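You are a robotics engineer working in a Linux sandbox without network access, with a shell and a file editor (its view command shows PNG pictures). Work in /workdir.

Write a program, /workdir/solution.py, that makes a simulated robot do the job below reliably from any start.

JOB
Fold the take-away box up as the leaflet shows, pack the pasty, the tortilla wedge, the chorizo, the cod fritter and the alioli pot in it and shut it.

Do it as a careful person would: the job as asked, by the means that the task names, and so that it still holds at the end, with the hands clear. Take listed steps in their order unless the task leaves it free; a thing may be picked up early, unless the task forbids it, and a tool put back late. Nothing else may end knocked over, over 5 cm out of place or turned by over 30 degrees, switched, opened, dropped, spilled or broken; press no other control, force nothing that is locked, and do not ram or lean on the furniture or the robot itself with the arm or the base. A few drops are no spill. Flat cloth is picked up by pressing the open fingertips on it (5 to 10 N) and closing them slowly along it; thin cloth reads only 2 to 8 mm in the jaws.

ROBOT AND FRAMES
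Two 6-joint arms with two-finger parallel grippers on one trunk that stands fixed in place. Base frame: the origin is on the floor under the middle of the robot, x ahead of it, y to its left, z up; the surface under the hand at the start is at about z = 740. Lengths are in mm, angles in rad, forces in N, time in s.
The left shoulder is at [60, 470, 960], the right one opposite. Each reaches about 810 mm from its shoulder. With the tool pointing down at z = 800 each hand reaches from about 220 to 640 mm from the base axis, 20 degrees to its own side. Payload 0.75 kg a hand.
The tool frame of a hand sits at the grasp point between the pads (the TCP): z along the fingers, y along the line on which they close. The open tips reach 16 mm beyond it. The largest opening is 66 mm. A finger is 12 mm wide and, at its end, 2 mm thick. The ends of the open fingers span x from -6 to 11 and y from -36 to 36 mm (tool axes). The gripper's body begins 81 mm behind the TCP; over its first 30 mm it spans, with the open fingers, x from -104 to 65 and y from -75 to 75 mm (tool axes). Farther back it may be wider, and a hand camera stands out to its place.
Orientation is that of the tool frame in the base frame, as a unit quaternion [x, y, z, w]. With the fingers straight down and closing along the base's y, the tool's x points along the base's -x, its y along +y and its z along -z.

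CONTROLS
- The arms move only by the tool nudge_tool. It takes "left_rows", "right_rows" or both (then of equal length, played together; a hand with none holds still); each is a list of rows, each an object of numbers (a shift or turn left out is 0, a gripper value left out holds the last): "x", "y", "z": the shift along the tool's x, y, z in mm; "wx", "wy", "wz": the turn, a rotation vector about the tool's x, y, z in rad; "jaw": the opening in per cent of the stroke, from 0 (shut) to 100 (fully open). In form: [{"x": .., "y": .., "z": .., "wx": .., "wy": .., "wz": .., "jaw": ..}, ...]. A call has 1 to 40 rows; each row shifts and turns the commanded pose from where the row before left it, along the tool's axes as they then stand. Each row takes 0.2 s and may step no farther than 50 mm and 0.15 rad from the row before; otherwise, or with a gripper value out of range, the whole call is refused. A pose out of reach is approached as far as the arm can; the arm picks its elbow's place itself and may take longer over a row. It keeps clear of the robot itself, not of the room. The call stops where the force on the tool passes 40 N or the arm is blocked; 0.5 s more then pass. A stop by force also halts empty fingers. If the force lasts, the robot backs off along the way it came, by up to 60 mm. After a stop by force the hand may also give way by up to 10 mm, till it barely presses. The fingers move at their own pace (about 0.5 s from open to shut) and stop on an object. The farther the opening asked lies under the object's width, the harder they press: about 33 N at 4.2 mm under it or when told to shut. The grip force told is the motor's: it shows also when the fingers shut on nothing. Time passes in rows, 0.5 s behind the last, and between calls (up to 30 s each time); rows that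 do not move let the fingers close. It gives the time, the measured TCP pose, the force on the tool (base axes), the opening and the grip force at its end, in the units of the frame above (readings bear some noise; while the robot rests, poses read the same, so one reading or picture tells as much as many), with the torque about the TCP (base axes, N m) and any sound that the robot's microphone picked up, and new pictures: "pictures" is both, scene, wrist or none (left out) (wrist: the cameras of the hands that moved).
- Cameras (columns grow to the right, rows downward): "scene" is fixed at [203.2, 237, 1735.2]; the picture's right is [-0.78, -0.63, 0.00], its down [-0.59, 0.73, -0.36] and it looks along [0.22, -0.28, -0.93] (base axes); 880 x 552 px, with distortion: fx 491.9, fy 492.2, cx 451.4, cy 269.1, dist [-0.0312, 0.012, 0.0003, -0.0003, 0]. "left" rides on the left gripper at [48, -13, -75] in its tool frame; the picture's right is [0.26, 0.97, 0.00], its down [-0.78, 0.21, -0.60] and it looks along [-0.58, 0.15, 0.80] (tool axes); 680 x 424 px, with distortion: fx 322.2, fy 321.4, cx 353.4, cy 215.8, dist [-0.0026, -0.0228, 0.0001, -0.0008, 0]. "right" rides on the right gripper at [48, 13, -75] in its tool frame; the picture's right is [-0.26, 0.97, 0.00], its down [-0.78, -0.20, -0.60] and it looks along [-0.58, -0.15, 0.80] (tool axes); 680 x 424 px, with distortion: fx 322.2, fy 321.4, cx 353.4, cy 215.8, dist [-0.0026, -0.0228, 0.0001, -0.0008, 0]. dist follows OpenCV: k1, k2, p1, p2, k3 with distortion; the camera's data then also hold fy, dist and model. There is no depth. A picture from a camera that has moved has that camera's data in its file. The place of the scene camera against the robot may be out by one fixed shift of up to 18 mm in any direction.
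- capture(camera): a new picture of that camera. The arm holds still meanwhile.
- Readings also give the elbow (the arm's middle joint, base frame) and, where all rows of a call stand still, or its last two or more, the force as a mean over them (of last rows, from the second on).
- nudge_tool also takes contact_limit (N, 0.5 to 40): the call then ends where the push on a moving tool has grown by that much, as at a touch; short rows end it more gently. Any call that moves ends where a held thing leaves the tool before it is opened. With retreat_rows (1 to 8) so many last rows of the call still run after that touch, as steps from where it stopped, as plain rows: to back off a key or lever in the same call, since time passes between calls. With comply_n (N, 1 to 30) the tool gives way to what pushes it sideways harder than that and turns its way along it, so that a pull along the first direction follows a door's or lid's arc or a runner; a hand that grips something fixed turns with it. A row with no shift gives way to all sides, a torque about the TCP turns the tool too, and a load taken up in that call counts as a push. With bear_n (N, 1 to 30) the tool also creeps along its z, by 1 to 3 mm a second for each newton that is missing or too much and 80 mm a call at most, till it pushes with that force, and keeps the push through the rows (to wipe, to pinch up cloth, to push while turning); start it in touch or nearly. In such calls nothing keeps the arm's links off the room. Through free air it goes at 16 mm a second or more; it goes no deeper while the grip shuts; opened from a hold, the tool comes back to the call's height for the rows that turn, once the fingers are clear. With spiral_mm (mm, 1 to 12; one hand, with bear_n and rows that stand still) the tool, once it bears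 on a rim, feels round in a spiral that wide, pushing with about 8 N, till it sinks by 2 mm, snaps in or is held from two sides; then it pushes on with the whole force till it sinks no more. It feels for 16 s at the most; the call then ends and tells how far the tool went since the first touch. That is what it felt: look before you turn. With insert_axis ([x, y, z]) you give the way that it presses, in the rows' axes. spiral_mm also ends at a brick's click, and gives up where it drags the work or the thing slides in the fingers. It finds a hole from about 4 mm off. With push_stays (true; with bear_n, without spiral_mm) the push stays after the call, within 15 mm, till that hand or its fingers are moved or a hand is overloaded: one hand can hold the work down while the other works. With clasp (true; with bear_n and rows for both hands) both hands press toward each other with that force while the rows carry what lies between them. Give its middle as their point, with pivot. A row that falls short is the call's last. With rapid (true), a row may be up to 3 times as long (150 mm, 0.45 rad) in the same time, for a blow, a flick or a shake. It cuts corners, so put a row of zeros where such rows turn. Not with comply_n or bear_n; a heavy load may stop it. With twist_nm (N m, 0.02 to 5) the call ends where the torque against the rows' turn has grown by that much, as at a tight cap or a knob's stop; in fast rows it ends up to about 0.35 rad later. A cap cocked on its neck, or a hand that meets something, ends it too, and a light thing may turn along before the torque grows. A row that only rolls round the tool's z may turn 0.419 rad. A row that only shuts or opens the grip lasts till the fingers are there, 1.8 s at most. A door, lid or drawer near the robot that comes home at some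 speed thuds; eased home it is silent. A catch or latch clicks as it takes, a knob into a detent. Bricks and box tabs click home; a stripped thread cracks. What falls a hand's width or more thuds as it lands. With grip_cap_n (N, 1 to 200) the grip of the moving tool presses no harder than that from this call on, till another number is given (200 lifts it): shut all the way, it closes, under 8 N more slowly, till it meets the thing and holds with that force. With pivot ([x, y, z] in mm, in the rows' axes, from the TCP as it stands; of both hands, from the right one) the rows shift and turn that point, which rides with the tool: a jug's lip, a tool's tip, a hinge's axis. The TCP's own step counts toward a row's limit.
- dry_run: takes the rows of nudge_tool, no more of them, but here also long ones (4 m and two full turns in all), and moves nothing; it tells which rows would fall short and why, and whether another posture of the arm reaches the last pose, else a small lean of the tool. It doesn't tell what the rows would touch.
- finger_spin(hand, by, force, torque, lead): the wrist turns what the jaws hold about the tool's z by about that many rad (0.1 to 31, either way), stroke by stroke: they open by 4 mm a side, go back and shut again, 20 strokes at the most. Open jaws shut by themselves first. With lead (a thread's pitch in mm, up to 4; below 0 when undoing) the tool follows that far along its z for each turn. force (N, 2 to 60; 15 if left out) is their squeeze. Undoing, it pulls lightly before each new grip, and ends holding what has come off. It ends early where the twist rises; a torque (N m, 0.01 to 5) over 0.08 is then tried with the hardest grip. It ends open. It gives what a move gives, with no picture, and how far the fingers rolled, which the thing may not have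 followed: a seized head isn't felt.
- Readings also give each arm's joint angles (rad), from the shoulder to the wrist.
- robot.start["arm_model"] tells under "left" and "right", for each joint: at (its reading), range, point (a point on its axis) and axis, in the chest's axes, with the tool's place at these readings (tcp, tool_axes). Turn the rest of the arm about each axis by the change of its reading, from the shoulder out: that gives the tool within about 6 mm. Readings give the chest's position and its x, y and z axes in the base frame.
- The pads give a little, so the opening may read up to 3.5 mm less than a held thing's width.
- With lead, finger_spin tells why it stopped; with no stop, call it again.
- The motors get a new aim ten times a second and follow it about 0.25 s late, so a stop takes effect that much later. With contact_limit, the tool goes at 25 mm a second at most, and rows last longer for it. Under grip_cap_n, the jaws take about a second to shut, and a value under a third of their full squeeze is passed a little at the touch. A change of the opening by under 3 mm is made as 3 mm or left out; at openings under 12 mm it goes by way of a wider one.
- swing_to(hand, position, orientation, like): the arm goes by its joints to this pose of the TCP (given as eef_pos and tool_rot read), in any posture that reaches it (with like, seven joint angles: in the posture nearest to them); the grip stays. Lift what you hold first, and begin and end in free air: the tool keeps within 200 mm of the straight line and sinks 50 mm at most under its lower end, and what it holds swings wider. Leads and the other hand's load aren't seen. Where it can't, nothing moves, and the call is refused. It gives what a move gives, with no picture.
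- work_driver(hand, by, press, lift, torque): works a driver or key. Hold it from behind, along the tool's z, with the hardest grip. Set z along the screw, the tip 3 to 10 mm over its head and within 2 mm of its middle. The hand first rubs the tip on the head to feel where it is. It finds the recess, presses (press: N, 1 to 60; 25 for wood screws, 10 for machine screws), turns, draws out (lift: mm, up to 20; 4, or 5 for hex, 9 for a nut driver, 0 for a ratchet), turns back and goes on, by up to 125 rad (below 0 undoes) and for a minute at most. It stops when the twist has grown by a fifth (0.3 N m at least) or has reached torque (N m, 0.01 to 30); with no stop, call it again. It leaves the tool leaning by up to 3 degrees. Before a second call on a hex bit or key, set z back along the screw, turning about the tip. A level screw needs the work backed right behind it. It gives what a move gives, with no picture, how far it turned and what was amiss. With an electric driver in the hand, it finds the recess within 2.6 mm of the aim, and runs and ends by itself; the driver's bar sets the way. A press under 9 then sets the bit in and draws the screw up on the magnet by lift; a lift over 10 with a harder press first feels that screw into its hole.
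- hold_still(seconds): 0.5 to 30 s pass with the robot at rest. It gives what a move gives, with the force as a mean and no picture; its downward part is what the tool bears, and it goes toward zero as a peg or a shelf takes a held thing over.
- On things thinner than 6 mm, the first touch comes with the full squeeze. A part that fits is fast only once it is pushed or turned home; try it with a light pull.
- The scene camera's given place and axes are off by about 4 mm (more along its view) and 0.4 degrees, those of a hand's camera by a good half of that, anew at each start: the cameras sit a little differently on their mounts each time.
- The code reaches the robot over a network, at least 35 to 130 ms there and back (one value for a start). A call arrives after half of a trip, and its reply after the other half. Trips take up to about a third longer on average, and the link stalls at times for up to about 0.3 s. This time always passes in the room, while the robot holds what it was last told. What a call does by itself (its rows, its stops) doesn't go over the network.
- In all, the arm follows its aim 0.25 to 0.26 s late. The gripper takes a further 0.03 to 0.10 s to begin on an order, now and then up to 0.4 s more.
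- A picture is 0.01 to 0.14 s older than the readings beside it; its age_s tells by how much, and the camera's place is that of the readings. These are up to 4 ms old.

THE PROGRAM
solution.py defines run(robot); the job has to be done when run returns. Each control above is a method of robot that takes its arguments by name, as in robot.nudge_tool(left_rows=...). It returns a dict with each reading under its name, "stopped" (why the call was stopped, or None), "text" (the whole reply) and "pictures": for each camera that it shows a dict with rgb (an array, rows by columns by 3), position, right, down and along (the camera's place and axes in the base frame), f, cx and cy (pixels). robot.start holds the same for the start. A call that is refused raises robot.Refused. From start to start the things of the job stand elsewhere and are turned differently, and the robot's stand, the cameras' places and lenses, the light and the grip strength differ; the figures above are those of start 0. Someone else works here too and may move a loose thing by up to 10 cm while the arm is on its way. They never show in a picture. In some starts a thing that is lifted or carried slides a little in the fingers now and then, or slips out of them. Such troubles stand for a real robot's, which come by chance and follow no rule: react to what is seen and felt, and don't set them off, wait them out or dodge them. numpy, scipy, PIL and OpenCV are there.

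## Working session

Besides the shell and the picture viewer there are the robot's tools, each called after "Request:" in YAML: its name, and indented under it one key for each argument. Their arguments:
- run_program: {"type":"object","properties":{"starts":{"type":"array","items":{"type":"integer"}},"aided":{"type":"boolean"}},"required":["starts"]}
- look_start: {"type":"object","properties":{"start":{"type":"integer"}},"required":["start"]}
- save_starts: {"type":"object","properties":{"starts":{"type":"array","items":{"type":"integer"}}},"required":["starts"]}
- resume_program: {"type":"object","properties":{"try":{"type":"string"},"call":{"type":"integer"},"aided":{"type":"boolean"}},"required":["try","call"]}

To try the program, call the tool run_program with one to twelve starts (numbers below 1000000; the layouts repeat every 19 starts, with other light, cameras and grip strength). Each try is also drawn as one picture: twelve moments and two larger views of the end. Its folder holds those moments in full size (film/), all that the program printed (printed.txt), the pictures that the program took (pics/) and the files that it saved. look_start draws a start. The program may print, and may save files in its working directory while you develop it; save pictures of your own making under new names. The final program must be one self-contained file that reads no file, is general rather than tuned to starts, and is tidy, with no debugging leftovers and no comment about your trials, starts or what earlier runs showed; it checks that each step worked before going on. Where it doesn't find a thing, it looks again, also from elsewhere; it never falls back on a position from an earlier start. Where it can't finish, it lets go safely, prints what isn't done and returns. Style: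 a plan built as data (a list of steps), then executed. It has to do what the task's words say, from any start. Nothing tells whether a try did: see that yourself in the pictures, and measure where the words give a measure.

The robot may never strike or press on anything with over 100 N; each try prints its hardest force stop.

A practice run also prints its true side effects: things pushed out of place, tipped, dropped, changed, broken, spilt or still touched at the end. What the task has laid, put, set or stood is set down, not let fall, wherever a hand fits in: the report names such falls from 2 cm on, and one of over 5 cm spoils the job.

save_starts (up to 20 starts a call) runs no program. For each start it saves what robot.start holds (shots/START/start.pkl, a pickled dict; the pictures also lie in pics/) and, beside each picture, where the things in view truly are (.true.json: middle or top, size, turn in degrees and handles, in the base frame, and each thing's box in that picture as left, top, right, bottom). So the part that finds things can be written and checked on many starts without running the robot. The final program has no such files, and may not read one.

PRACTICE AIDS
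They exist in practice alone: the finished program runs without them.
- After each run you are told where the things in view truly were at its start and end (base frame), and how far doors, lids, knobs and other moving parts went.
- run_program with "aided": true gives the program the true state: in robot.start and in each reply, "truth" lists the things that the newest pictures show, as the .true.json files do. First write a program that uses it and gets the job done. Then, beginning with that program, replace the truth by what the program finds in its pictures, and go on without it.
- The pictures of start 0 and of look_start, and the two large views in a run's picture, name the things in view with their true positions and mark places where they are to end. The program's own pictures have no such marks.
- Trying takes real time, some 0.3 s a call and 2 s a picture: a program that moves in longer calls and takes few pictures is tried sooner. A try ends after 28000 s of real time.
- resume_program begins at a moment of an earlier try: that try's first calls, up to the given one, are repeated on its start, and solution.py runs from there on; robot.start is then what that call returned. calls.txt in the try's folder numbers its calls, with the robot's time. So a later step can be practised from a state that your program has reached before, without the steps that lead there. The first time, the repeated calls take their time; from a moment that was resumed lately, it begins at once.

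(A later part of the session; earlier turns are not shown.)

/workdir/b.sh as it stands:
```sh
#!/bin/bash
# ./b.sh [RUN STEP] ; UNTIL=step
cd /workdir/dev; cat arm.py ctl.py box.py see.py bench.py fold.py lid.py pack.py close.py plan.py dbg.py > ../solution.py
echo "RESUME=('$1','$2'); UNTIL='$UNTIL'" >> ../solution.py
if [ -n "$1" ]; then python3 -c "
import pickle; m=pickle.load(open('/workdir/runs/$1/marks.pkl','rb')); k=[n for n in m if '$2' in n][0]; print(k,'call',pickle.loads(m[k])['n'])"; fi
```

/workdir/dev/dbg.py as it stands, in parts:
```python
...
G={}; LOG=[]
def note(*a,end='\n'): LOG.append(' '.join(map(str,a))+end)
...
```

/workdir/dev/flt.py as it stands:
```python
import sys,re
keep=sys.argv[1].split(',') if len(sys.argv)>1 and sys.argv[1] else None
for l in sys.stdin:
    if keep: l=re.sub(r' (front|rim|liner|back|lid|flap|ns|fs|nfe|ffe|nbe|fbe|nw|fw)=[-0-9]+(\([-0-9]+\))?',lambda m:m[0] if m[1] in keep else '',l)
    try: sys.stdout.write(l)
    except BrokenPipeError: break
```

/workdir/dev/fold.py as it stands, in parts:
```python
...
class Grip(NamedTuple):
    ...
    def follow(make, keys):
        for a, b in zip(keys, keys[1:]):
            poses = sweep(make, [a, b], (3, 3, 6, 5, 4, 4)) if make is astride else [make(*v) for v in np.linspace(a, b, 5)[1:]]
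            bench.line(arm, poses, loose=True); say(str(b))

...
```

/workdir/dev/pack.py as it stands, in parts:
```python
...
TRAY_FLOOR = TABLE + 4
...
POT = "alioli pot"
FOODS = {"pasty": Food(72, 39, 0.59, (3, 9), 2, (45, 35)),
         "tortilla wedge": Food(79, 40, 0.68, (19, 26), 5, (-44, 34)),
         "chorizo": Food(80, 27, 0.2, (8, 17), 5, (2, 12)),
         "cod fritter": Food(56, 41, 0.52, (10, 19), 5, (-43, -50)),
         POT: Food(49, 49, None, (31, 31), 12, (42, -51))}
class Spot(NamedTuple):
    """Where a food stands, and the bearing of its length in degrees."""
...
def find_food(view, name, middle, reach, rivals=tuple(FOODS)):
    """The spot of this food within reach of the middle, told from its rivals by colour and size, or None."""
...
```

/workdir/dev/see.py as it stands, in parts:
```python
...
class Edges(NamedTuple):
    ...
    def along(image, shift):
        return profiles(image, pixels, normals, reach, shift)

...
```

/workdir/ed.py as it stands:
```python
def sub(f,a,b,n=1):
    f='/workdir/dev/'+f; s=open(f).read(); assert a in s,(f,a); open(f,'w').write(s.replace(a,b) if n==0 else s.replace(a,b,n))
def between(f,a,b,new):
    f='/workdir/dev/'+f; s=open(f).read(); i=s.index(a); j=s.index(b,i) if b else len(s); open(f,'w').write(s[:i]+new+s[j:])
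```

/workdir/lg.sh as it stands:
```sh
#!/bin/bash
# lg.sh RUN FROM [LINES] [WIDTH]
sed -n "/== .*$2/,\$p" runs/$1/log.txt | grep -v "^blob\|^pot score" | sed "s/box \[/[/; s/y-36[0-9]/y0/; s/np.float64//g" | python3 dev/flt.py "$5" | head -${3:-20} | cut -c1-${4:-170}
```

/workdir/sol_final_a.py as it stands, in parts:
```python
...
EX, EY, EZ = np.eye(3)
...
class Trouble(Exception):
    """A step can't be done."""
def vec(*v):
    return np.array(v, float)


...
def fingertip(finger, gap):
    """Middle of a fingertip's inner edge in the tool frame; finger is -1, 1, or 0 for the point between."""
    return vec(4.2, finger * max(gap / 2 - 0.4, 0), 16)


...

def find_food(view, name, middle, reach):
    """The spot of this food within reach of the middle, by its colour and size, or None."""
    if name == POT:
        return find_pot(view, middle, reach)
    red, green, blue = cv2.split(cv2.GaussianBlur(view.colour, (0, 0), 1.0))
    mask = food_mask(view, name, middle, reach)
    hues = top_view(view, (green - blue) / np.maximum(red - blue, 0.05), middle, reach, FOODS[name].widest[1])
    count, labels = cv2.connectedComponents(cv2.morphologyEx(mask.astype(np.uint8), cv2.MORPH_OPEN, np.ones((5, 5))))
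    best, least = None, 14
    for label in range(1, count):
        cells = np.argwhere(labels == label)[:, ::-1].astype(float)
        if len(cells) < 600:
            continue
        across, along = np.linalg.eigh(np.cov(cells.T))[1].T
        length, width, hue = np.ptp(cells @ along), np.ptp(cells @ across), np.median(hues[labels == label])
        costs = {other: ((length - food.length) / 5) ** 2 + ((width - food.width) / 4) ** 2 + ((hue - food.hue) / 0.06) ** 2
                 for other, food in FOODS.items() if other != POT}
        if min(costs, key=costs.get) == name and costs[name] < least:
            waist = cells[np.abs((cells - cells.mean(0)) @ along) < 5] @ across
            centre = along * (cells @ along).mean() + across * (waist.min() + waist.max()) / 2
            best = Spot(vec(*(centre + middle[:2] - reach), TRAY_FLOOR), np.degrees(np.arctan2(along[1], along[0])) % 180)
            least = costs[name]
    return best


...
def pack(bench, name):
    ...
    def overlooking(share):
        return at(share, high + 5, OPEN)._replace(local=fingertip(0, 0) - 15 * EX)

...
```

```bash
cd /workdir; R=$(ls runs | tail -1); ./lg.sh $R "roll the front" 40 170 | tail -n +8
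```

```text
  (90, 9, 10, 48, 5, 10) #183 [399, 291, 741] y-1 t0 flap=7 liner=9 rim=86 front=91 ffe=96 nfe=104 lid=57 fs=89 ns=90 | gap 47.6 F [ 0  4 -1] gf 1 err [ 0 -4 -1]
  (58, 34, 2, 12, 8) #184 [399, 291, 741] y-1 t0 flap=7 liner=36 rim=82 front=91 ffe=96 nfe=100 fs=90 lid=57 ns=92 | gap 44.8 F [-7  7 13] gf 1 err [ 1 -4 -1]
  (62, 26, -4, 16, 7) #185 [399, 291, 741] y-1 t0 liner=37 flap=7 rim=98 front=91 ffe=92 nfe=92 fs=90 lid=57 ns=90 | gap 39.8 F [-4  3  7] gf 2 err [-2 -2 -6]
   STOP #186 stopped in row 4 (left hand): the held thing left the tool; the commanded pose is now the measured one
  (68, 21, -7, 14, 6) #190 [397, 292, 741] y-1 t0 liner=46 flap=8 front=90 rim=98 ffe=90 nfe=90 fs=90 lid=53 ns=90 | gap 34.8 F [4 1 4] gf 3 err [-4 -2 -5]
  (90, 25, 0, 66.0, 0, 10) #191 [400, 286, 744] y-2 t1 flap=6 liner=22 front=81 rim=68 ffe=89 nfe=90 fs=84 ns=84 lid=58 | gap 66.0 F [ 1  4 -5] gf 0 err [ 0 -6  1]
  (90, 8, 10, 66.0, 2, 12) #192 [399, 284, 751] y-1 t5 flap=6 liner=22 rim=68 front=76 ffe=87 nfe=87 lid=58 fs=83 ns=83 | gap 66.0 F [ 8  1 -6] gf 0 err [-2 -9  0]
  (90, 8, 40, 66.0, 2, 12) #193 [398, 283, 752] y-1 t6 liner=22 flap=5 rim=68 front=71 ffe=86 nfe=86 lid=59 fs=81 ns=81 | gap 66.0 F [-5  1  3] gf 0 err [-3 -8  1]
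  (90, 9, 10, 48, 5, 10) #194 [398, 279, 750] y-1 t5 liner=34 flap=4 front=68 rim=80 ffe=92 nfe=92 lid=60 fs=90 ns=90 | gap 48.2 F [0 2 1] gf 4 err [-3 -9 -1]
  (58, 34, 2, 12, 8) #195 [396, 283, 745] y-1 t2 liner=40 flap=4 front=76 rim=76 ffe=101 nfe=101 lid=57 fs=92 ns=92 | gap 47.2 F [-6  2  3] gf 13 err [-5 -7 -4]
  (62, 26, -4, 16, 7) #196 [395, 284, 742] y-1 t0 liner=79 flap=5 front=81 rim=43 ffe=101 nfe=102 lid=57 fs=92 ns=92 | gap 43.5 F [-4  2  4] gf 16 err [-6 -6 -6]
  (68, 21, -7, 14, 6) #197 [395, 284, 741] y-1 t0 liner=101 flap=5 front=80 rim=27 ffe=89 nfe=89 lid=56 fs=90 ns=91 | gap 40.5 F [-8  3  8] gf 30 err [-6 -5 -4]
  (90, 25, 0, 66.0, 0, 10) #198 [398, 281, 744] y-1 t1 flap=4 liner=46 front=77 rim=50 ffe=90 nfe=94 fs=81 lid=58 ns=80 | gap 66.0 F [ 0  2 -7] gf 0 err [-1 -8  2]
  (90, 8, 10, 66.0, 2, 12) #199 [397, 279, 752] y-1 t6 flap=4 liner=46 front=70 rim=52 ffe=85 nfe=87 lid=60 fs=80 ns=80 | gap 66.0 F [ 8 -2 -5] gf 0 err [ -2 -11   1]
  (90, 8, 40, 66.0, 2, 12) #200 [396, 278, 752] y-1 t6 liner=46 flap=3 rim=53 front=62 ffe=84 nfe=86 lid=60 fs=79 ns=79 | gap 66.0 F [-6  0  3] gf 0 err [ -3 -10   0]
   STOP #201 stopped in row 6 (left hand): the held thing left the tool; the commanded pose is now the measured one
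   STOP #202 stopped (left hand): the held thing left the tool; the commanded pose is now the measured one
  (90, 9, 10, 48, 5, 10) #205 [397, 279, 747] y-1 t3 liner=48 flap=2 rim=50 front=70 ffe=85 nfe=87 lid=61 fs=80 ns=80 | gap 48.6 F [1 2 2] gf 1 err [-3 -7 -2]
  (58, 34, 2, 12, 8) #206 [396, 282, 741] y0 t0 liner=62 flap=3 rim=40 front=78 ffe=94 nfe=96 lid=60 fs=81 ns=81 | gap 46.2 F [-7  3  8] gf 8 err [-5 -5 -4]
  (62, 26, -4, 16, 7) #207 [396, 282, 741] y0 t0 flap=3 liner=83 front=77 rim=31 ffe=90 nfe=92 lid=60 fs=85 ns=86 | gap 43.3 F [-8  4 14] gf 16 err [-5 -3 -4]
  (68, 21, -7, 14, 6) #208 [396, 282, 741] y0 t0 flap=3 liner=97 front=77 rim=20 ffe=88 nfe=90 lid=60 fs=86 ns=87 | gap 41.5 F [-12   3  21] gf 28 err [-5 -4 -1]
  (90, 25, 0, 66.0, 0, 10) #209 [397, 284, 743] y0 t1 flap=4 liner=47 front=79 rim=46 ffe=91 nfe=94 fs=80 lid=60 ns=79 | gap 66.0 F [ 0  3 -7] gf 0 err [-2 -5 -1]
  (90, 8, 10, 66.0, 2, 12) #210 [397, 284, 751] y0 t5 flap=4 liner=46 rim=46 front=75 ffe=86 nfe=89 lid=60 fs=80 ns=79 | gap 66.0 F [ 8  0 -5] gf 0 err [-2 -8 -1]
  (90, 8, 40, 66.0, 2, 12) #211 [397, 284, 751] y0 t5 liner=46 flap=4 rim=46 front=71 ffe=85 nfe=89 lid=60 fs=79 ns=79 | gap 66.0 F [-6  2  2] gf 0 err [-2 -7 -1]
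  (73, 14, -7, 12, 6) #212 [392, 289, 742] y0 t0 liner=96 flap=4 front=88 rim=60 ffe=89 nfe=89 lid=57 fs=87 ns=87 | gap 29.1 F [-3  1  6] gf 1 err [-7 -3 -7]
  (74, 4, -7, 12, 6) #213 [393, 289, 741] y0 t0 flap=4 liner=94 front=88 rim=62 ffe=90 nfe=90 lid=56 fs=87 ns=87 | gap 28.8 F [-8  3 27] gf 1 err [-6 -3  1]
  (82, 4, -7, 2, 4) #214 [397, 290, 742] y-1 t0 liner=98 flap=5 front=89 rim=68 ffe=90 nfe=90 lid=56 fs=88 ns=88 | gap 21.2 F [ 6 -2 -2] gf 1 err [-1 -3  1]
   STOP #215 stopped in row 4 (left hand): the held thing left the tool; the commanded pose is now the measured one
  (93, 4, -7, 0, 3) #219 [398, 290, 742] y-1 t0 front=90 liner=110 flap=7 rim=70 ffe=90 nfe=90 lid=56 fs=88 ns=88 | gap 9.0 F [-6  2  4] gf 27 err [ 0 -4  2]
  E #220 [398, 290, 742] y-1 t0 front=90 liner=110 flap=7 rim=70 ffe=90 nfe=90 lid=56 fs=88 ns=88 | gap 9.0 F [-6  2  5] gf 27 err [ 1 -4  2]
  out #221 [396, 311, 794] y-1 t15 liner=88 front=88 flap=15 rim=65 ffe=89 nfe=89 lid=57 fs=88 ns=88 | gap 28.7 F [ 1  0 -6] gf 1 err [0 1 0]
scan front 48 12;scan ns 80 0;scan fs 80 0;  look #223 343/7 [400.9 301.2] -0.8 d [4.9 3.2] 0.2 back=4(4) lid=50(50) flap=8(9) ns=79(79) fs=79(79) fbe=88(82) ffe=84 nfe=8
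TROUBLE the front stands at 46 degrees
```

```bash
cd /workdir; python3 - <<'E'
from ed import *
between('fold.py','''                     (90, 8, 10, 42, 7, 12), (90, 8, 40, 50, 2, 12)])''','    for down, inward in ((0, 3)','''                     (90, 8, 10, 42, 7, 12), (90, 8, 40, 50, 2, 12), (90, 9, 10, 48, 5, 10)])
    halfway = 68, 21, -7, 14, 6
    follow(swung, [(55.5, 47, 10, 5, 10), (58, 34, 2, 12, 8), (62, 26, -4, 16, 7), halfway])
    G['k'] = G.get('k', 0) + 1
    if arm.gap > 40 or G['k'] == 1:
        raise Trouble("the fingertip has slipped off the liner")
    follow(swung, [halfway, (73, 14, -7, 12, 6), (74, 4, -7, 12, 6), (82, 4, -7, 2, 4), (93, 4, -7, 0, 3)])
''')
E
sed -n '/^def roll_over/,/^def latch/p' dev/fold.py | tail -28; UNTIL=click ./b.sh 094_start107 "roll the front"
```

```text
                    -inward * box.R[:, 1] - down * EZ)

    def follow(make, keys):
        for a, b in zip(keys, keys[1:]):
            poses = sweep(make, [a, b], (3, 3, 6, 5, 4, 4)) if make is astride else [make(*v) for v in np.linspace(a, b, 5)[1:]]
            bench.line(arm, poses, loose=True); say(str(b))

    start = box.folds["front"]
    ready = behind(start)._replace(point=behind(start).point + 8 * box.R[:, 1])
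    bench.travel(arm, ready.raised(70), box)
    bench.line(arm, [ready] + [behind(w, 7 * min((w - start) / 30, 1)) for w in steps(start, 80)], step=12); say('A')
    follow(astride, [(80, 8, 4, OPEN, 2, 7), (80, 8, 52, OPEN, 2, 7), (80, 8, 52, 42, 2, 6), (77, 8, 10, 42, 7, 2),
                     (90, 8, 10, 42, 7, 12), (90, 8, 40, 50, 2, 12), (90, 9, 10, 48, 5, 10)])
    halfway = 68, 21, -7, 14, 6
    follow(swung, [(55.5, 47, 10, 5, 10), (58, 34, 2, 12, 8), (62, 26, -4, 16, 7), halfway])
    G['k'] = G.get('k', 0) + 1
    if arm.gap > 40 or G['k'] == 1:
        raise Trouble("the fingertip has slipped off the liner")
    follow(swung, [halfway, (73, 14, -7, 12, 6), (74, 4, -7, 12, 6), (82, 4, -7, 2, 4), (93, 4, -7, 0, 3)])
    for down, inward in ((0, 3), (-4, -3), (0, -7), (-6, 0)):
        bench.line(arm, [swung(93, 4, -7, down, inward, gap=0)] * 6, loose=True); say('E')
        if closed := arm.gap < 12:
            break
    bench.line(arm, [Pose(box.place((0, 98.5, z)), tool(0), gap=30 if closed else OPEN) for z in (11, 11, 11, 11, 90)], loose=True); say('out')
    bench.box = box.folded({**front(90, 80, 100), "near side": 89, "far side": 89} if closed else front(55, 80, 45))


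def latch(bench):
roll the front wall over the ears call 175
```

Request:
resume_program:
  try: "094_start107"
  call: 175
  aided: true

```text
start 107: the program ran to its end; ended at 651 s after 60 calls; force stops 0; side effects: tapas box flap is still touched; picture: runs/099_start107/film.png
truly, at the start (base frame, mm): take-away box middle [494.0, 290.0, 741.0], turned 179.0 degrees; pasty middle [328.0, -255.0, 754.0], turned -86.0 degrees; take-away box inside top [494.0, 288.0, 743.0], turned 179.0 degrees; tortilla wedge middle [390.0, -255.0, 757.0], turned -90.0 degrees; chorizo middle [452.0, -255.0, 756.0], turned -96.0 degrees; cod fritter middle [510.0, -255.0, 758.0], turned -82.0 degrees; alioli pot middle [572.0, -255.0, 759.0], turned -90.0 degrees; take-away box right lid wing middle [379.0, 42.0, 741.0], turned to 0.0 degrees (shut 90.0, open 0.0); take-away box right back ear middle [371.0, 167.0, 741.0], turned to 0.0 degrees (shut 90.0, open 0.0); take-away box lid middle [490.0, 44.0, 741.0], turned to 0.0 degrees (shut 90.0, open 0.0); take-away box back wall middle [492.0, 164.0, 741.0], turned to -0.0 degrees (shut 90.0, open 0.0); black order tray middle [450.0, -255.0, 746.0], turned -90.0 degrees; take-away box right side middle [373.0, 292.0, 741.0], turned to 0.0 degrees (shut 90.0, open 0.0); take-away box lid flap middle [488.0, -72.0, 741.0], turned to 0.0 degrees (shut 90.0, open 0.0); take-away box left lid wing middle [601.0, 39.0, 741.0], turned to 0.0 degrees (shut 90.0, open 0.0); take-away box left back ear middle [612.0, 163.0, 741.0], turned to 0.0 degrees (shut 90.0, open 0.0)
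truly, at the end (base frame, mm): take-away box middle [400.0, 299.0, 741.0], turned 178.0 degrees; pasty middle [328.0, -255.0, 754.0], turned -86.0 degrees; take-away box inside top [400.0, 297.0, 743.0], turned 178.0 degrees; tortilla wedge middle [390.0, -255.0, 757.0], turned -90.0 degrees; chorizo middle [452.0, -255.0, 756.0], turned -96.0 degrees; cod fritter middle [510.0, -255.0, 758.0], turned -82.0 degrees; alioli pot middle [572.0, -255.0, 759.0], turned -90.0 degrees; take-away box lid flap middle [393.0, 25.0, 915.0], turned to 10.5 degrees (shut 90.0, open 0.0); take-away box lid middle [394.0, 92.0, 820.0], turned to 52.2 degrees (shut 90.0, open 0.0); take-away box left lid wing middle [505.0, 87.0, 822.0], turned to 0.0 degrees (shut 90.0, open 0.0); take-away box right lid wing middle [283.0, 93.0, 822.0], turned to 0.0 degrees (shut 90.0, open 0.0); take-away box back wall middle [397.0, 173.0, 742.0], turned to 1.0 degrees (shut 90.0, open 0.0); take-away box left back ear middle [467.0, 196.0, 766.0], turned to 82.4 degrees (shut 90.0, open 0.0); take-away box right back ear middle [327.0, 200.0, 766.0], turned to 84.4 degrees (shut 90.0, open 0.0); take-away box right side middle [303.0, 302.0, 766.0], turned to 88.7 degrees (shut 90.0, open 0.0); take-away box left side middle [497.0, 297.0, 766.0], turned to 88.7 degrees (shut 90.0, open 0.0)
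truly, parts that move: take-away box right lid wing turns from 90 (shut) to 0 (open) degrees: 0 at the start, 0 to 0 on the way, 0 at the end; take-away box right back ear turns from 90 (shut) to 0 (open) degrees: 0 at the start, 0 to 84.7 on the way, 84.4 at the end; take-away box lid turns from 90 (shut) to 0 (open) degrees: 0 at the start, 0 to 59.8 on the way, 52.2 at the end; take-away box back wall turns from 90 (shut) to 0 (open) degrees: -0 at the start, -0 to 4.2 on the way, 1 at the end; take-away box right side turns from 90 (shut) to 0 (open) degrees: 0 at the start, 0 to 91.7 on the way, 88.7 at the end; take-away box lid flap turns from 90 (shut) to 0 (open) degrees: 0 at the start, 0 to 10.5 on the way, 10.5 at the end; take-away box left lid wing turns from 90 (shut) to 0 (open) degrees: 0 at the start, 0 to 0 on the way, 0 at the end; take-away box left back ear turns from 90 (shut) to 0 (open) degrees: 0 at the start, 0 to 82.8 on the way, 82.4 at the end
Trying to roll the front wall over the ears: the fingertip has slipped off the liner.
roll the front wall over the ears | the fingertip has slipped off the liner;
real 277 s
```

```bash
cd /workdir; R=$(ls runs | tail -1); ./lg.sh $R "roll the front" 42 150 | grep -v STOP | tail -n +9
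```

```text
  (58, 34, 2, 12, 8) #184 [400, 290, 741] y-1 t0 flap=7 liner=34 rim=85 front=91 ffe=95 nfe=99 fs=90 lid=57 ns=92 | gap 44.5 F [-6  6 13] gf 1 err [ 1
  (62, 26, -4, 16, 7) #185 [399, 291, 741] y-1 t0 liner=37 flap=7 rim=99 front=91 ffe=92 nfe=93 fs=90 lid=57 ns=90 | gap 40.3 F [-5  5  8] gf 1 err [-
  (68, 21, -7, 14, 6) #190 [397, 291, 741] y-1 t0 liner=46 flap=8 front=90 rim=98 ffe=90 nfe=90 lid=53 fs=90 ns=90 | gap 34.8 F [-5  4  5] gf 2 err [-
TROUBLE the fingertip has slipped off the liner
scan front 56 39;scan ns 80 0;scan fs 80 0;  look #198 349/12 [401.8 293.8] -0.9 d [4.8 2.8] 0.1 back=5(4) lid=52(52) flap=5(7) ns=79(79) fs=79(79) fb
  A #200 [397, 287, 742] y-1 t0 liner=20 flap=6 rim=64 front=80 ffe=96 nfe=97 lid=55 fs=79 ns=79 | gap 66.0 F [ 1  3 -7] gf 1 err [ 0 -3  0]
  (80, 8, 52, 66.0, 2, 7) #201 [397, 285, 742] y-1 t0 flap=5 liner=20 rim=63 front=76 ffe=91 nfe=92 lid=56 fs=79 ns=79 | gap 66.0 F [-6  0  2] gf 1 er
  (80, 8, 52, 42, 2, 6) #202 [397, 282, 742] y-1 t0 flap=4 rim=63 liner=20 front=71 ffe=85 nfe=88 lid=59 fs=79 ns=79 | gap 42.2 F [-5 -1  4] gf 1 err 
  (77, 8, 10, 42, 7, 2) #203 [397, 282, 741] y-1 t0 flap=4 rim=80 liner=29 front=78 ffe=99 nfe=101 lid=58 fs=90 ns=90 | gap 42.4 F [-3  0  3] gf 1 err
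  (90, 8, 10, 42, 7, 12) #204 [397, 282, 741] y-1 t0 flap=4 rim=75 liner=24 front=88 ffe=100 nfe=103 lid=58 fs=87 ns=88 | gap 42.6 F [-2  4  0] gf 2 e
  (90, 8, 40, 50, 2, 12) #205 [397, 280, 742] y-1 t0 flap=4 rim=70 liner=22 front=86 ffe=92 nfe=95 lid=60 fs=85 ns=85 | gap 50.4 F [-7  1  2] gf 1 err
  (90, 9, 10, 48, 5, 10) #206 [396, 280, 741] y-1 t0 flap=3 liner=30 rim=70 front=89 ffe=95 nfe=98 lid=60 fs=86 ns=87 | gap 47.6 F [ 0  2 -2] gf 1 err
  (58, 34, 2, 12, 8) #207 [396, 280, 741] y-1 t0 liner=31 flap=4 rim=93 front=87 ffe=89 nfe=89 lid=59 fs=89 ns=89 | gap 44.5 F [-7  2  3] gf 0 err [-2
  (62, 26, -4, 16, 7) #208 [396, 281, 741] y-1 t0 liner=41 flap=4 rim=97 front=88 ffe=90 nfe=90 lid=58 fs=90 ns=90 | gap 39.3 F [-6  2  5] gf 0 err [-
  (68, 21, -7, 14, 6) #213 [396, 283, 741] y-1 t0 liner=48 flap=4 front=89 rim=98 ffe=90 nfe=90 lid=59 fs=90 ns=90 | gap 35.4 F [3 0 7] gf 2 err [-4 -
  (73, 14, -7, 12, 6) #214 [397, 284, 741] y-1 t0 liner=56 flap=4 front=89 rim=98 ffe=90 nfe=90 lid=59 fs=90 ns=90 | gap 31.0 F [1 0 8] gf 2 err [-4 -
  (74, 4, -7, 12, 6) #219 [397, 289, 741] y-1 t0 liner=58 flap=7 front=89 rim=96 ffe=90 nfe=90 lid=57 fs=90 ns=90 | gap 30.0 F [-10   7  24] gf 1 err 
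  (82, 4, -7, 2, 4) #220 [401, 290, 742] y-1 t0 liner=77 flap=7 front=90 rim=86 ffe=90 nfe=90 lid=57 fs=89 ns=89 | gap 23.8 F [ 4  0 -1] gf 13 err [ 1
  (93, 4, -7, 0, 3) #221 [401, 290, 742] y-1 t0 liner=108 front=90 flap=7 rim=69 ffe=90 nfe=91 lid=57 fs=88 ns=88 | gap 12.4 F [ 3  0 -1] gf 11 err [ 
  E #222 [401, 290, 742] y-1 t0 front=90 liner=109 flap=7 rim=71 ffe=90 nfe=90 lid=56 fs=88 ns=88 | gap 9.0 F [3 0 0] gf 33 err [2 1 2]
  out #223 [400, 294, 742] y-1 t0 flap=9 rim=70 liner=108 front=90 nfe=90 ffe=90 lid=54 ns=88 fs=88 | gap 30.0 F [ 0  0 -7] gf 0 err [ 0  2 -2]
scan front 88 0;scan ns 88 -3;scan fs 88 0;  look #225 356/0 [404.6 298.2] -1.0 d [4.6 2.2] 0.0 back=2(2) lid=53(53) flap=8(9) ns=89(88) fs=87(88) fbe
== click the tabs into their slots #225 t=624 real=218
  cap6 #228 [400, 298, 741] y-1 t0 front=90 liner=102 flap=10 rim=79 ffe=90 nfe=90 lid=52 fs=89 ns=89 | gap 8.6 F [1 1 4] gf 21 err [-2  3 -3]
  cap15 #229 [400, 298, 741] y-1 t0 front=90 liner=102 flap=10 rim=79 ffe=90 nfe=90 lid=52 fs=89 ns=89 | gap 8.6 F [1 1 4] gf 21 err [-2  3 -3]
  down #231 [400, 298, 741] y-1 t0 front=90 liner=101 flap=10 rim=79 ffe=90 nfe=90 lid=53 fs=89 ns=89 | gap 8.6 F [ 3  0 12] gf 21 err [-2  4 -3]
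   HEARD click, click
  open #232 [400, 298, 741] y-1 t0 liner=98 front=90 flap=10 rim=81 ffe=90 nfe=90 lid=52 fs=89 ns=89 | gap 29.6 F [ 0  0 -7] gf 0 err [ 0  2 -1]
scan front 88 0;  look #235 336/0 [404.4 302. ] -1.0 d [4.4 3. ] 1.0 back=1(1) lid=52(52) flap=9(10) ns=89(89) fs=88(89) fbe=89(82) ffe=90 nfe=90 nbe=
```

```bash
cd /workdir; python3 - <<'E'
from ed import *
sub('fold.py','''    G['k'] = G.get('k', 0) + 1
    if arm.gap > 40 or G['k'] == 1:''','''    if arm.gap > 40:''')
E
cat dev/pack.py; ./lg.sh 094_start104 "pack the tortilla" 14 200
```

```text
# ---------------------------------------------------------------- packing

TRAY_FLOOR = TABLE + 4
LIFT = 58  # takes a food over the walls of the box


class Food(NamedTuple):
    length: float
    width: float
    hue: float  # from 0 for red to 1 for yellow
    widest: tuple  # the heights between which it has about its full outline
    hold: float  # the height of the fingertips that take it
    slot: tuple  # its place on the floor of the box


POT = "alioli pot"
FOODS = {"pasty": Food(72, 39, 0.59, (3, 9), 2, (45, 35)),
         "tortilla wedge": Food(79, 40, 0.68, (19, 26), 5, (-44, 34)),
         "chorizo": Food(80, 27, 0.2, (8, 17), 5, (2, 12)),
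         "cod fritter": Food(56, 41, 0.52, (10, 19), 5, (-43, -50)),
         POT: Food(49, 49, None, (31, 31), 12, (42, -51))}


class Spot(NamedTuple):
    """Where a food stands, and the bearing of its length in degrees."""
    point: np.ndarray
    bearing: float


def top_view(view, image, middle, reach, height):
    """The image laid out on a level plane, a millimetre to a cell."""
    span = np.arange(-reach, reach + 1.0)
    points = np.stack(np.meshgrid(span + middle[0], span + middle[1], [TRAY_FLOOR + height]), -1)[:, :, 0]
    return sample(image, view.project(points))


def find_pot(view, middle, reach):
    """The pot is known by the green word on its white lid."""
    green, light, kind = (top_view(view, image, middle, reach, FOODS[POT].widest[1])
                          for image in (view.colour[..., 1] - view.colour[..., 0], view.light, view.kind))
    stroke = np.ones((13, 13), np.uint8)
    paper = cv2.morphologyEx(light, cv2.MORPH_CLOSE, stroke) + 0.05
    ink = np.maximum(cv2.morphologyEx(np.maximum(green, 0), cv2.MORPH_TOPHAT, stroke) / paper - 0.015, 0) * (light < 0.85 * paper)
    r = np.hypot(*np.mgrid[-29:30, -29:30])
    disc, ring, lid, beyond = (band / band.sum() for band in (r < 19, abs(r - 21) < 1.3, abs(r - 22.5) < 2, abs(r - 27) < 2))
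    score = cv2.filter2D(ink, -1, disc - ring) * (cv2.filter2D((kind < -0.5).astype(np.float32), -1, ring) > 0.93)
    note('pot score %.4f' % score.max())
    if score.max() < 0.0015:
        return None
    rim = np.where(score > 0.7 * score.max(), cv2.filter2D(paper, -1, lid - beyond), -1)
    return Spot(vec(*(np.unravel_index(rim.argmax(), rim.shape)[::-1] + middle[:2] - reach), TRAY_FLOOR), 90)


def food_mask(view, name, middle, reach):
    """Where, on the level plane, the picture shows food at all the heights at which this one is widest."""
    coloured = ((view.tint > 0.2) & (cv2.GaussianBlur(view.colour[..., 0], (0, 0), 1.0) > 0.25)).astype(np.float32)
    return np.all([top_view(view, coloured, middle, reach, height) > 0.5 for height in FOODS[name].widest], 0)


def find_food(view, name, middle, reach, rivals=tuple(FOODS)):
    """The spot of this food within reach of the middle, told from its rivals by colour and size, or None."""
    if name == POT:
        return find_pot(view, middle, reach)
    red, green, blue = cv2.split(cv2.GaussianBlur(view.colour, (0, 0), 1.0))
    mask = food_mask(view, name, middle, reach)
    hues = top_view(view, (green - blue) / np.maximum(red - blue, 0.05), middle, reach, FOODS[name].widest[1])
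    count, labels = cv2.connectedComponents(cv2.morphologyEx(mask.astype(np.uint8), cv2.MORPH_OPEN, np.ones((5, 5))))
    best, least = None, 14
    for label in range(1, count):
        cells = np.argwhere(labels == label)[:, ::-1].astype(float)
        if len(cells) < 600:
            continue
        across, along = np.linalg.eigh(np.cov(cells.T))[1].T
        length, width, hue = np.ptp(cells @ along), np.ptp(cells @ across), np.median(hues[labels == label])
        costs = {other: ((length - food.length) / 5) ** 2 + ((width - food.width) / 4) ** 2 + ((hue - food.hue) / 0.06) ** 2
                 for other, food in FOODS.items() if other in (name, *rivals) and other != POT}
        note('blob', round(length), round(width), round(hue, 2), min(costs, key=costs.get), round(min(costs.values())), end='; ')
        if min(costs, key=costs.get) == name and costs[name] < least:
            waist = cells[np.abs((cells - cells.mean(0)) @ along) < 5] @ across
            centre = along * (cells @ along).mean() + across * (waist.min() + waist.max()) / 2
            best = Spot(vec(*(centre + middle[:2] - reach), TRAY_FLOOR), np.degrees(np.arctan2(along[1], along[0])) % 180)
            least = costs[name]
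    return best


def seek(bench, names):
    """Looks for these foods with the right hand's camera: first where they were or beside the blank, then farther round."""
    known = [bench.foods[name].point for name in names if name in bench.foods]
    middle = np.mean(known, 0) if known else vec(bench.edge + 210, -240, TABLE)
    wanted = list(names)
    for shift in ((0, 0, 0), (60, -50, 0), (-60, 50, 0), (0, 150, 0), (0, 280, 0)):
        target = middle + shift
        bench.watch(bench.right, target, 310, 180, 74)
        view = bench.views(bench.right)[0]
        for name in list(wanted):
            spot = find_food(view, name, target, 210)
            if spot:
                bench.foods[name] = spot; tell(name, spot)
                wanted.remove(name)
        if not wanted:
            return
    raise Trouble(f"the {wanted[0]} is not to be seen")


def find_tray(bench):
    seek(bench, list(FOODS))
    bench.tray = np.median([spot.point[1] for spot in bench.foods.values()]) + 68
    park(bench, bench.right)


def slot_of(box, name):
    return Spot(box.place((*FOODS[name].slot, CARD)), (box.yaw + 90) % 180)


def is_packed(box, spot):
    return np.abs((spot.point - box.p) @ box.R)[:2].max() < 80


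class Style(NamedTuple):
    """How a food is held: the jaws one way round or the other, leaning along it, and turned at the tray and at the box."""
    flip: float
    lean: float
    turns: tuple

    def pose(self, spots, share, height, gap=None):
        """The fingertips across the food, so high above its foot, when it has come this share of the way."""
        point = (1 - share) * spots[0].point + share * spots[1].point
        bearing = np.interp(share, (0, 1), [spot.bearing + more for spot, more in zip(spots, self.turns)])
        return Pose(point + height * EZ, hand(bearing - 90 + self.flip, self.lean, bearing), gap=gap)


def best_style(bench, name, spots):
    """The way to hold this food that suits the arm best, all along from the one spot to the other, or None."""
    arm, food, walls = bench.right, FOODS[name], bench.box.distances(but="floor")

    def merit(style):
        carried = [style.pose(spots, share, food.hold + LIFT) for share in np.linspace(0, 1, 9)]
        ends = [style.pose(spots, share, food.hold) for share in (0, 1)]
        ease = min(bench.ease(arm, ends[:1] + carried + ends[1:]), 1)
        for pose in ends if ease > -np.inf else ():
            points, sizes = arm.balls(arm.posture(pose), food.width + 6)
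            ease = min(ease, 0.7 + (walls(points) - sizes).min() / 12)
        return ease - style.lean / 100

    turns = itertools.product((-90, -75, -105), (0, 20, 45, -20, -45, -90)) if name == POT else ((0, 0), (180, 0), (-180, 0))
    style = max(itertools.starmap(Style, itertools.product((0, 180), (0, 10, 18, 25, 32), turns)), key=merit); note(style, merit(style))
    return style if merit(style) > (0.3 if is_packed(bench.box, spots[0]) else -0.5) else None


def pack(bench, name):
    """Takes one food with a light grip and sets it down in its place in the box."""
    arm, food = bench.right, FOODS[name]
    seek(bench, [name])
    spots = [bench.foods[name], slot_of(bench.box, name)]
    style, low, high = best_style(bench, name, spots), food.hold - 1.5 * bench.grasps[name], food.hold + LIFT
    if is_packed(bench.box, spots[0]) and (style is None or np.linalg.norm(spots[0].point - spots[1].point) < 18):
        return  # it has slipped into the box, and is best left where it lies

    def at(share, height, gap=None):
        if style is None:
            raise Trouble(f"the {name} is out of reach")
        return style.pose(spots, share, height, gap)

    def overlooking(share, height=high + 5, gap=OPEN):
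        return at(share, height, gap)._replace(local=fingertip(0, 0) - 20 * EX)

    bench.travel(arm, overlooking(0), bench.box)
    spots[1] = slot_of(bench.look(), name)
    for _ in range(3):
        before, seen = spots[0], find_food(bench.views(arm)[0], name, spots[0].point, 90)
        if seen is None:
            raise Trouble(f"the {name} is no longer there")
        turned = (seen.bearing - before.bearing + 90) % 180 - 90
        spots[0] = bench.foods[name] = Spot(seen.point, before.bearing + turned); tell(name, seen)
        if np.linalg.norm(seen.point - before.point) < 8:
            break
        style = best_style(bench, name, spots)
        bench.travel(arm, overlooking(0), bench.box)
    bench.line(arm, [overlooking(0, FOOD_TOP - TRAY_FLOOR + 7, min(food.width + 13, OPEN))], step=10)
    seen = find_food(bench.views(arm)[0], name, spots[0].point, 50, rivals=()); note('  close', name, seen and seen.point - spots[0].point)
    if seen is None or np.linalg.norm(seen.point - spots[0].point) > 10:  # a fingertip would come down on it
        raise Trouble(f"the {name} is no longer under the hand")
    bench.line(arm, [at(0, low + 10)], step=10)
    bench.line(arm, [at(0, low)] * 2, step=4); say('down', arm)
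    bench.line(arm, [at(0, low, 0)] * 10, grip_cap_n=4); say('shut', arm)
    bench.grasps[name] += 1
    held = arm.gap
    if not 0.45 * food.width < held < food.width + 6:
        raise Trouble(f"the {name} is not in the hand")
    bench.way_down = [at(0, high), at(0, low)]
    bench.line(arm, [at(0, high)], step=10); say('lifted', arm)
    bench.line(arm, [at(share, high) for share in np.linspace(0, 1, 9)[1:]], step=15); say('over', arm)
    if arm.gap < 0.4 * food.width:
        raise Trouble(f"the {name} has left the hand")
    bench.foods[name], bench.way_down = spots[1], []
    bench.line(arm, [at(1, low + 10)], step=10, loose=True)
    bench.line(arm, [at(1, low + 1)] * 2, step=3, loose=True); say('set', arm)
    bench.line(arm, [at(1, low + 1, arm.gap + 12)] * 4 + [at(1, high), overlooking(1)], step=10, grip_cap_n=200); say('free', arm)
    view = bench.views(arm)[0]
    seen = find_food(view, name, spots[1].point, 90)
    if seen and is_packed(bench.box, seen):
        bench.foods[name] = seen; tell(name, seen)
    elif name == POT or food_mask(view, name, spots[1].point, 6).mean() < 0.6:
        raise Trouble(f"the {name} is not to be seen in the box")
== pack the tortilla wedge #311 t=912 real=1644
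Style(flip=180, lean=10, turns=(0, 0)) 0.8933903477374535
  look #316 280/3 [376.6  25.9] 178.8 d [0.6 0.9] -0.2 back=12 lid=20(23) flap=77(77) ns=88 fs=86 fbe=88 ffe=86 nfe=90(90) nbe=92 front=90(90) rim=83(81) liner=97(98) nw=89(90) fw=95(93)
TROUBLE the tortilla wedge is no longer under the hand
  look #329 270/1 [376.7  26.1] 178.8 d [0.7 1.1] -0.2 back=12 lid=20(23) flap=77(77) ns=88 fs=86 fbe=88 ffe=86 nfe=90(90) nbe=92 front=90(90) rim=83(81) liner=97(98) nw=89(90) fw=95(93)
Style(flip=180, lean=10, turns=(0, 0)) 0.8911168088868063
  look #334 278/0 [376.8  26.2] 178.9 d [0.8 1.2] -0.1 back=13 lid=20(23) flap=77(77) ns=88 fs=86 fbe=88 ffe=85 nfe=90(90) nbe=92 front=89(90) rim=83(81) liner=97(98) nw=89(90) fw=94(93)
TROUBLE the tortilla wedge is no longer under the hand
  look #348 270/3 [376.8  26.1] 178.9 d [0.8 1.1] -0.1 back=12 lid=20(23) flap=77(77) ns=88 fs=86 fbe=88 ffe=85 nfe=90(90) nbe=92 front=90(90) rim=83(81) liner=97(98) nw=89(90) fw=95(93)
Style(flip=180, lean=10, turns=(0, 0)) 0.8932718065248745
  look #353 278/0 [376.8  26. ] 178.8 d [0.8 1. ] -0.2 back=12 lid=20(23) flap=77(77) ns=88 fs=86 fbe=88 ffe=86 nfe=90(90) nbe=92 front=90(90) rim=83(81) liner=97(98) nw=89(90) fw=95(93)
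TROUBLE the tortilla wedge is no longer under the hand
  look #367 277/2 [376.8  26.2] 178.9 d [0.8 1.2] -0.1 back=12 lid=20(23) flap=77(77) ns=88 fs=87 fbe=88 ffe=85 nfe=90(90) nbe=92 front=90(90) rim=83(81) liner=97(98) nw=89(90) fw=95(93)
Style(flip=180, lean=10, turns=(0, 0)) 0.8882136814784652
```

```bash
cd /workdir; python3 - <<'E'
from ed import *
between('pack.py','def find_food(','    if name == POT:\n        return find_pot','''def find_food(view, name, middle, reach):
    """The spot of this food within reach of the middle, known by its colour and size, or None."""
''')
between('pack.py','                 for other, food in FOODS.items() if other in','    return best\n','''                 for other, food in FOODS.items() if other != POT}
        note('blob', round(length), round(width), round(hue, 2), min(costs, key=costs.get), round(min(costs.values())), end='; ')
        waist = cells[np.abs((cells - cells.mean(0)) @ along) < 5] @ across
        offset = along * (cells @ along).mean() + across * (waist.min() + waist.max()) / 2 - reach
        if costs[name] < least and (min(costs, key=costs.get) == name or np.linalg.norm(offset) < 12):
            best = Spot(vec(*(middle[:2] + offset), TRAY_FLOOR), np.degrees(np.arctan2(along[1], along[0])) % 180)
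            least = costs[name]
''')
sub('pack.py',', 50, rivals=())',', 50)')
sub('pack.py','fingertip(0, 0) - 20 * EX','fingertip(0, 0) - 15 * EX')
E
./b.sh 094_start104 "pack the tortilla"
```

```text
pack the tortilla wedge call 311
```

```bash
cd /workdir; python3 final.py && (cd dev; timeout 500 python3 fake.py 0 1 2>&1 | tail -5); wc solution.py; cp solution.py sol_final_b.py
```

```text
undefined set() unused {'run'}
attributes never read set() | lines 1777 longest 136 semicolons ['fit first tells how each arm truly stands against its readings. PLAN, at the end, lists the steps; each is checked,', '    The origin is the middle of the floor; y points to the front wall and x to the far side.', '    The fresh crease is stiff and needs a deep grip; a shallow one then leaves the hand room to fold it all the way.']
0 | fold the far wing | l jump 0.17 reach 520 q4 0.54 lim 0.30 room 6 rows 123 | 0.1s
1 | fold the far wing | l jump 0.17 reach 520 q4 0.54 lim 0.30 room 6 rows 123 | 0.1s
 1777 10928 83339 solution.py
```

Request:
run_program:
  starts: [300,301,302,303,304,305,306,307,308,309,310,311]
  aided: false

```text
start 300: the program ran to its end; ended at 1217 s after 443 calls; force stops 0; side effects: none; picture: runs/100_start300/film.png
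truly, at the start (base frame, mm): take-away box middle [536.0, 232.0, 741.0], turned 171.0 degrees; pasty middle [378.0, -305.0, 754.0], turned -86.0 degrees; take-away box inside top [536.0, 230.0, 743.0], turned 171.0 degrees; tortilla wedge middle [440.0, -305.0, 757.0], turned -90.0 degrees; chorizo middle [502.0, -305.0, 756.0], turned -96.0 degrees; cod fritter middle [560.0, -305.0, 758.0], turned -82.0 degrees; alioli pot middle [622.0, -305.0, 759.0], turned -90.0 degrees; take-away box right back ear middle [398.0, 126.0, 741.0], turned to 0.0 degrees (shut 90.0, open 0.0); take-away box right lid wing middle [389.0, 1.0, 741.0], turned to 0.0 degrees (shut 90.0, open 0.0); take-away box back wall middle [517.0, 107.0, 741.0], turned to -0.0 degrees (shut 90.0, open 0.0); take-away box right side middle [417.0, 249.0, 741.0], turned to 0.0 degrees (shut 90.0, open 0.0); take-away box lid middle [499.0, -12.0, 741.0], turned to 0.0 degrees (shut 90.0, open 0.0); black order tray middle [500.0, -305.0, 746.0], turned -90.0 degrees; take-away box lid flap middle [482.0, -127.0, 741.0], turned to 0.0 degrees (shut 90.0, open 0.0); take-away box left lid wing middle [608.0, -32.0, 741.0], turned to 0.0 degrees (shut 90.0, open 0.0); take-away box left back ear middle [636.0, 90.0, 741.0], turned to 0.0 degrees (shut 90.0, open 0.0)
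truly, at the end (base frame, mm): take-away box middle [372.0, 17.0, 741.0], turned -2.0 degrees; take-away box inside top [372.0, 19.0, 743.0], turned -2.0 degrees; take-away box back wall middle [376.0, 119.0, 766.0], turned to 89.5 degrees (shut 90.0, open 0.0); take-away box lid middle [372.0, 23.0, 786.0], turned to 92.3 degrees (shut 90.0, open 0.0); black order tray middle [500.0, -305.0, 746.0], turned -90.0 degrees; take-away box left lid wing middle [282.0, 23.0, 768.0], turned to 96.2 degrees (shut 90.0, open 0.0); take-away box left side middle [275.0, 21.0, 766.0], turned to 89.4 degrees (shut 90.0, open 0.0); take-away box right lid wing middle [463.0, 17.0, 767.0], turned to 94.2 degrees (shut 90.0, open 0.0); take-away box right side middle [469.0, 14.0, 766.0], turned to 89.4 degrees (shut 90.0, open 0.0); take-away box wall top middle [368.0, -81.0, 790.0], turned to 83.8 degrees (shut 90.0, open 0.0); take-away box inner wall middle [368.0, -77.0, 767.0], turned to 95.3 degrees (shut 90.0, open 0.0); take-away box lid flap middle [369.0, -74.0, 764.0], turned to 87.9 degrees (shut 90.0, open 0.0); take-away box front wall middle [368.0, -84.0, 766.0], turned to 89.4 degrees (shut 90.0, open 0.0); burger press plunger middle [660.0, -720.0, 1042.0], slid to -0.0 (shut 0.0, open 85.0)
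truly, parts that move: take-away box right back ear turns from 90 (shut) to 0 (open) degrees: 0 at the start, -9.1 to 155.1 on the way, 89.6 at the end; take-away box right lid wing turns from 90 (shut) to 0 (open) degrees: 0 at the start, 0 to 159.3 on the way, 94.2 at the end; take-away box back wall turns from 90 (shut) to 0 (open) degrees: -0 at the start, -0.7 to 90.5 on the way, 89.5 at the end; take-away box right side turns from 90 (shut) to 0 (open) degrees: 0 at the start, 0 to 140.2 on the way, 89.4 at the end; take-away box lid turns from 90 (shut) to 0 (open) degrees: 0 at the start, 0 to 92.3 on the way, 92.3 at the end; take-away box lid flap turns from 90 (shut) to 0 (open) degrees: 0 at the start, -8.9 to 136.4 on the way, 87.9 at the end; take-away box left lid wing turns from 90 (shut) to 0 (open) degrees: 0 at the start, 0 to 161.8 on the way, 96.2 at the end; take-away box left back ear turns from 90 (shut) to 0 (open) degrees: 0 at the start, -0.9 to 145.1 on the way, 89.5 at the end
Trying to press the crease of the far wing: the far wing stands at 84 degrees.
The box is folded, packed and shut.

start 301: the program ran to its end; ended at 1412 s after 523 calls; force stops 0; side effects: none; picture: runs/100_start301/film.png
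truly, at the start (base frame, mm): take-away box middle [419.0, 214.0, 741.0], turned 169.0 degrees; pasty middle [278.0, -305.0, 754.0], turned -86.0 degrees; take-away box inside top [419.0, 212.0, 743.0], turned 169.0 degrees; tortilla wedge middle [340.0, -305.0, 757.0], turned -90.0 degrees; chorizo middle [402.0, -305.0, 756.0], turned -96.0 degrees; cod fritter middle [460.0, -305.0, 758.0], turned -82.0 degrees; alioli pot middle [522.0, -305.0, 759.0], turned -90.0 degrees; take-away box back wall middle [396.0, 90.0, 741.0], turned to -0.0 degrees (shut 90.0, open 0.0); take-away box lid middle [374.0, -29.0, 741.0], turned to 0.0 degrees (shut 90.0, open 0.0); take-away box right back ear middle [278.0, 113.0, 741.0], turned to 0.0 degrees (shut 90.0, open 0.0); take-away box right lid wing middle [265.0, -11.0, 741.0], turned to 0.0 degrees (shut 90.0, open 0.0); take-away box left back ear middle [515.0, 68.0, 741.0], turned to 0.0 degrees (shut 90.0, open 0.0); take-away box left lid wing middle [483.0, -52.0, 741.0], turned to 0.0 degrees (shut 90.0, open 0.0); take-away box right side middle [301.0, 236.0, 741.0], turned to 0.0 degrees (shut 90.0, open 0.0); black order tray middle [400.0, -305.0, 746.0], turned -90.0 degrees; take-away box lid flap middle [353.0, -143.0, 741.0], turned to 0.0 degrees (shut 90.0, open 0.0)
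truly, at the end (base frame, mm): take-away box middle [375.0, -18.0, 741.0], turned -2.0 degrees; pasty middle [328.0, -48.0, 753.0], turned -92.0 degrees; take-away box inside top [375.0, -16.0, 743.0], turned -2.0 degrees; tortilla wedge middle [417.0, -42.0, 756.0], turned -92.0 degrees; chorizo middle [371.0, -28.0, 755.0], turned -93.0 degrees; cod fritter middle [418.0, 36.0, 757.0], turned -93.0 degrees; alioli pot middle [331.0, 39.0, 758.0], turned -45.0 degrees; take-away box lid middle [378.0, 98.0, 874.0], turned to 48.7 degrees (shut 90.0, open 0.0); take-away box right lid wing middle [469.0, 76.0, 874.0], turned to 89.9 degrees (shut 90.0, open 0.0); take-away box left lid wing middle [286.0, 81.0, 874.0], turned to 91.3 degrees (shut 90.0, open 0.0); take-away box back wall middle [378.0, 99.0, 760.0], turned to 50.8 degrees (shut 90.0, open 0.0); take-away box lid flap middle [377.0, 63.0, 970.0], turned to 77.9 degrees (shut 90.0, open 0.0); take-away box right back ear middle [447.0, 79.0, 766.0], turned to 88.5 degrees (shut 90.0, open 0.0); take-away box left back ear middle [308.0, 84.0, 766.0], turned to 86.8 degrees (shut 90.0, open 0.0); take-away box right side middle [471.0, -21.0, 766.0], turned to 89.6 degrees (shut 90.0, open 0.0); take-away box left side middle [278.0, -15.0, 766.0], turned to 89.6 degrees (shut 90.0, open 0.0)
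truly, parts that move: take-away box back wall turns from 90 (shut) to 0 (open) degrees: -0 at the start, -0.2 to 90.5 on the way, 50.8 at the end; take-away box lid turns from 90 (shut) to 0 (open) degrees: 0 at the start, 0 to 84.5 on the way, 48.7 at the end; take-away box right back ear turns from 90 (shut) to 0 (open) degrees: 0 at the start, -8.1 to 154.9 on the way, 88.5 at the end; take-away box right lid wing turns from 90 (shut) to 0 (open) degrees: 0 at the start, 0 to 158.4 on the way, 89.9 at the end; take-away box left back ear turns from 90 (shut) to 0 (open) degrees: 0 at the start, -0.9 to 142.1 on the way, 86.8 at the end; take-away box left lid wing turns from 90 (shut) to 0 (open) degrees: 0 at the start, 0 to 160 on the way, 91.3 at the end; take-away box right side turns from 90 (shut) to 0 (open) degrees: 0 at the start, 0 to 139.8 on the way, 89.6 at the end; take-away box lid flap turns from 90 (shut) to 0 (open) degrees: 0 at the start, -10.5 to 136.7 on the way, 77.9 at the end
Trying to shut the box: the lid stands at 81 degrees.
Trying to shut the box: the flap has caught on the front wall.
Trying to shut the box: the flap has caught on the front wall.
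Trying to shut the box: the flap has caught on the front wall.
Gave up, as the flap has caught on the front wall. Not done: shut the box.

start 302: the program ran to its end; ended at 1438 s after 533 calls; force stops 0; side effects: none; picture: runs/100_start302/film.png
truly, at the start (base frame, mm): take-away box middle [506.0, 209.0, 741.0], turned -179.0 degrees; pasty middle [328.0, -305.0, 754.0], turned -86.0 degrees; take-away box inside top [506.0, 208.0, 743.0], turned -179.0 degrees; tortilla wedge middle [390.0, -305.0, 757.0], turned -90.0 degrees; chorizo middle [452.0, -305.0, 756.0], turned -96.0 degrees; cod fritter middle [510.0, -305.0, 758.0], turned -82.0 degrees; alioli pot middle [572.0, -305.0, 759.0], turned -90.0 degrees; black order tray middle [450.0, -305.0, 746.0], turned -90.0 degrees; take-away box right back ear middle [387.0, 83.0, 741.0], turned to 0.0 degrees (shut 90.0, open 0.0); take-away box right lid wing middle [399.0, -41.0, 741.0], turned to 0.0 degrees (shut 90.0, open 0.0); take-away box lid flap middle [511.0, -153.0, 741.0], turned to 0.0 degrees (shut 90.0, open 0.0); take-away box right side middle [386.0, 208.0, 741.0], turned to 0.0 degrees (shut 90.0, open 0.0); take-away box back wall middle [508.0, 84.0, 741.0], turned to -0.0 degrees (shut 90.0, open 0.0); take-away box lid middle [509.0, -37.0, 741.0], turned to 0.0 degrees (shut 90.0, open 0.0)
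truly, at the end (base frame, mm): take-away box middle [373.0, -34.0, 741.0], turned -2.0 degrees; pasty middle [326.0, -65.0, 753.0], turned -92.0 degrees; take-away box inside top [373.0, -32.0, 743.0], turned -2.0 degrees; tortilla wedge middle [415.0, -60.0, 756.0], turned -92.0 degrees; chorizo middle [369.0, -46.0, 755.0], turned -94.0 degrees; cod fritter middle [418.0, 18.0, 757.0], turned -94.0 degrees; alioli pot middle [328.0, 19.0, 758.0], turned -47.0 degrees; take-away box lid middle [377.0, 77.0, 874.0], turned to 50.3 degrees (shut 90.0, open 0.0); take-away box back wall middle [377.0, 83.0, 761.0], turned to 51.8 degrees (shut 90.0, open 0.0); take-away box right lid wing middle [468.0, 55.0, 873.0], turned to 89.8 degrees (shut 90.0, open 0.0); take-away box left lid wing middle [286.0, 61.0, 873.0], turned to 93.9 degrees (shut 90.0, open 0.0); take-away box right back ear middle [446.0, 64.0, 766.0], turned to 86.9 degrees (shut 90.0, open 0.0); take-away box lid flap middle [376.0, 38.0, 972.0], turned to 65.4 degrees (shut 90.0, open 0.0); take-away box right side middle [470.0, -37.0, 766.0], turned to 89.7 degrees (shut 90.0, open 0.0); take-away box left side middle [277.0, -30.0, 766.0], turned to 89.7 degrees (shut 90.0, open 0.0); take-away box wall top middle [370.0, -132.0, 789.0], turned to 94.6 degrees (shut 90.0, open 0.0)
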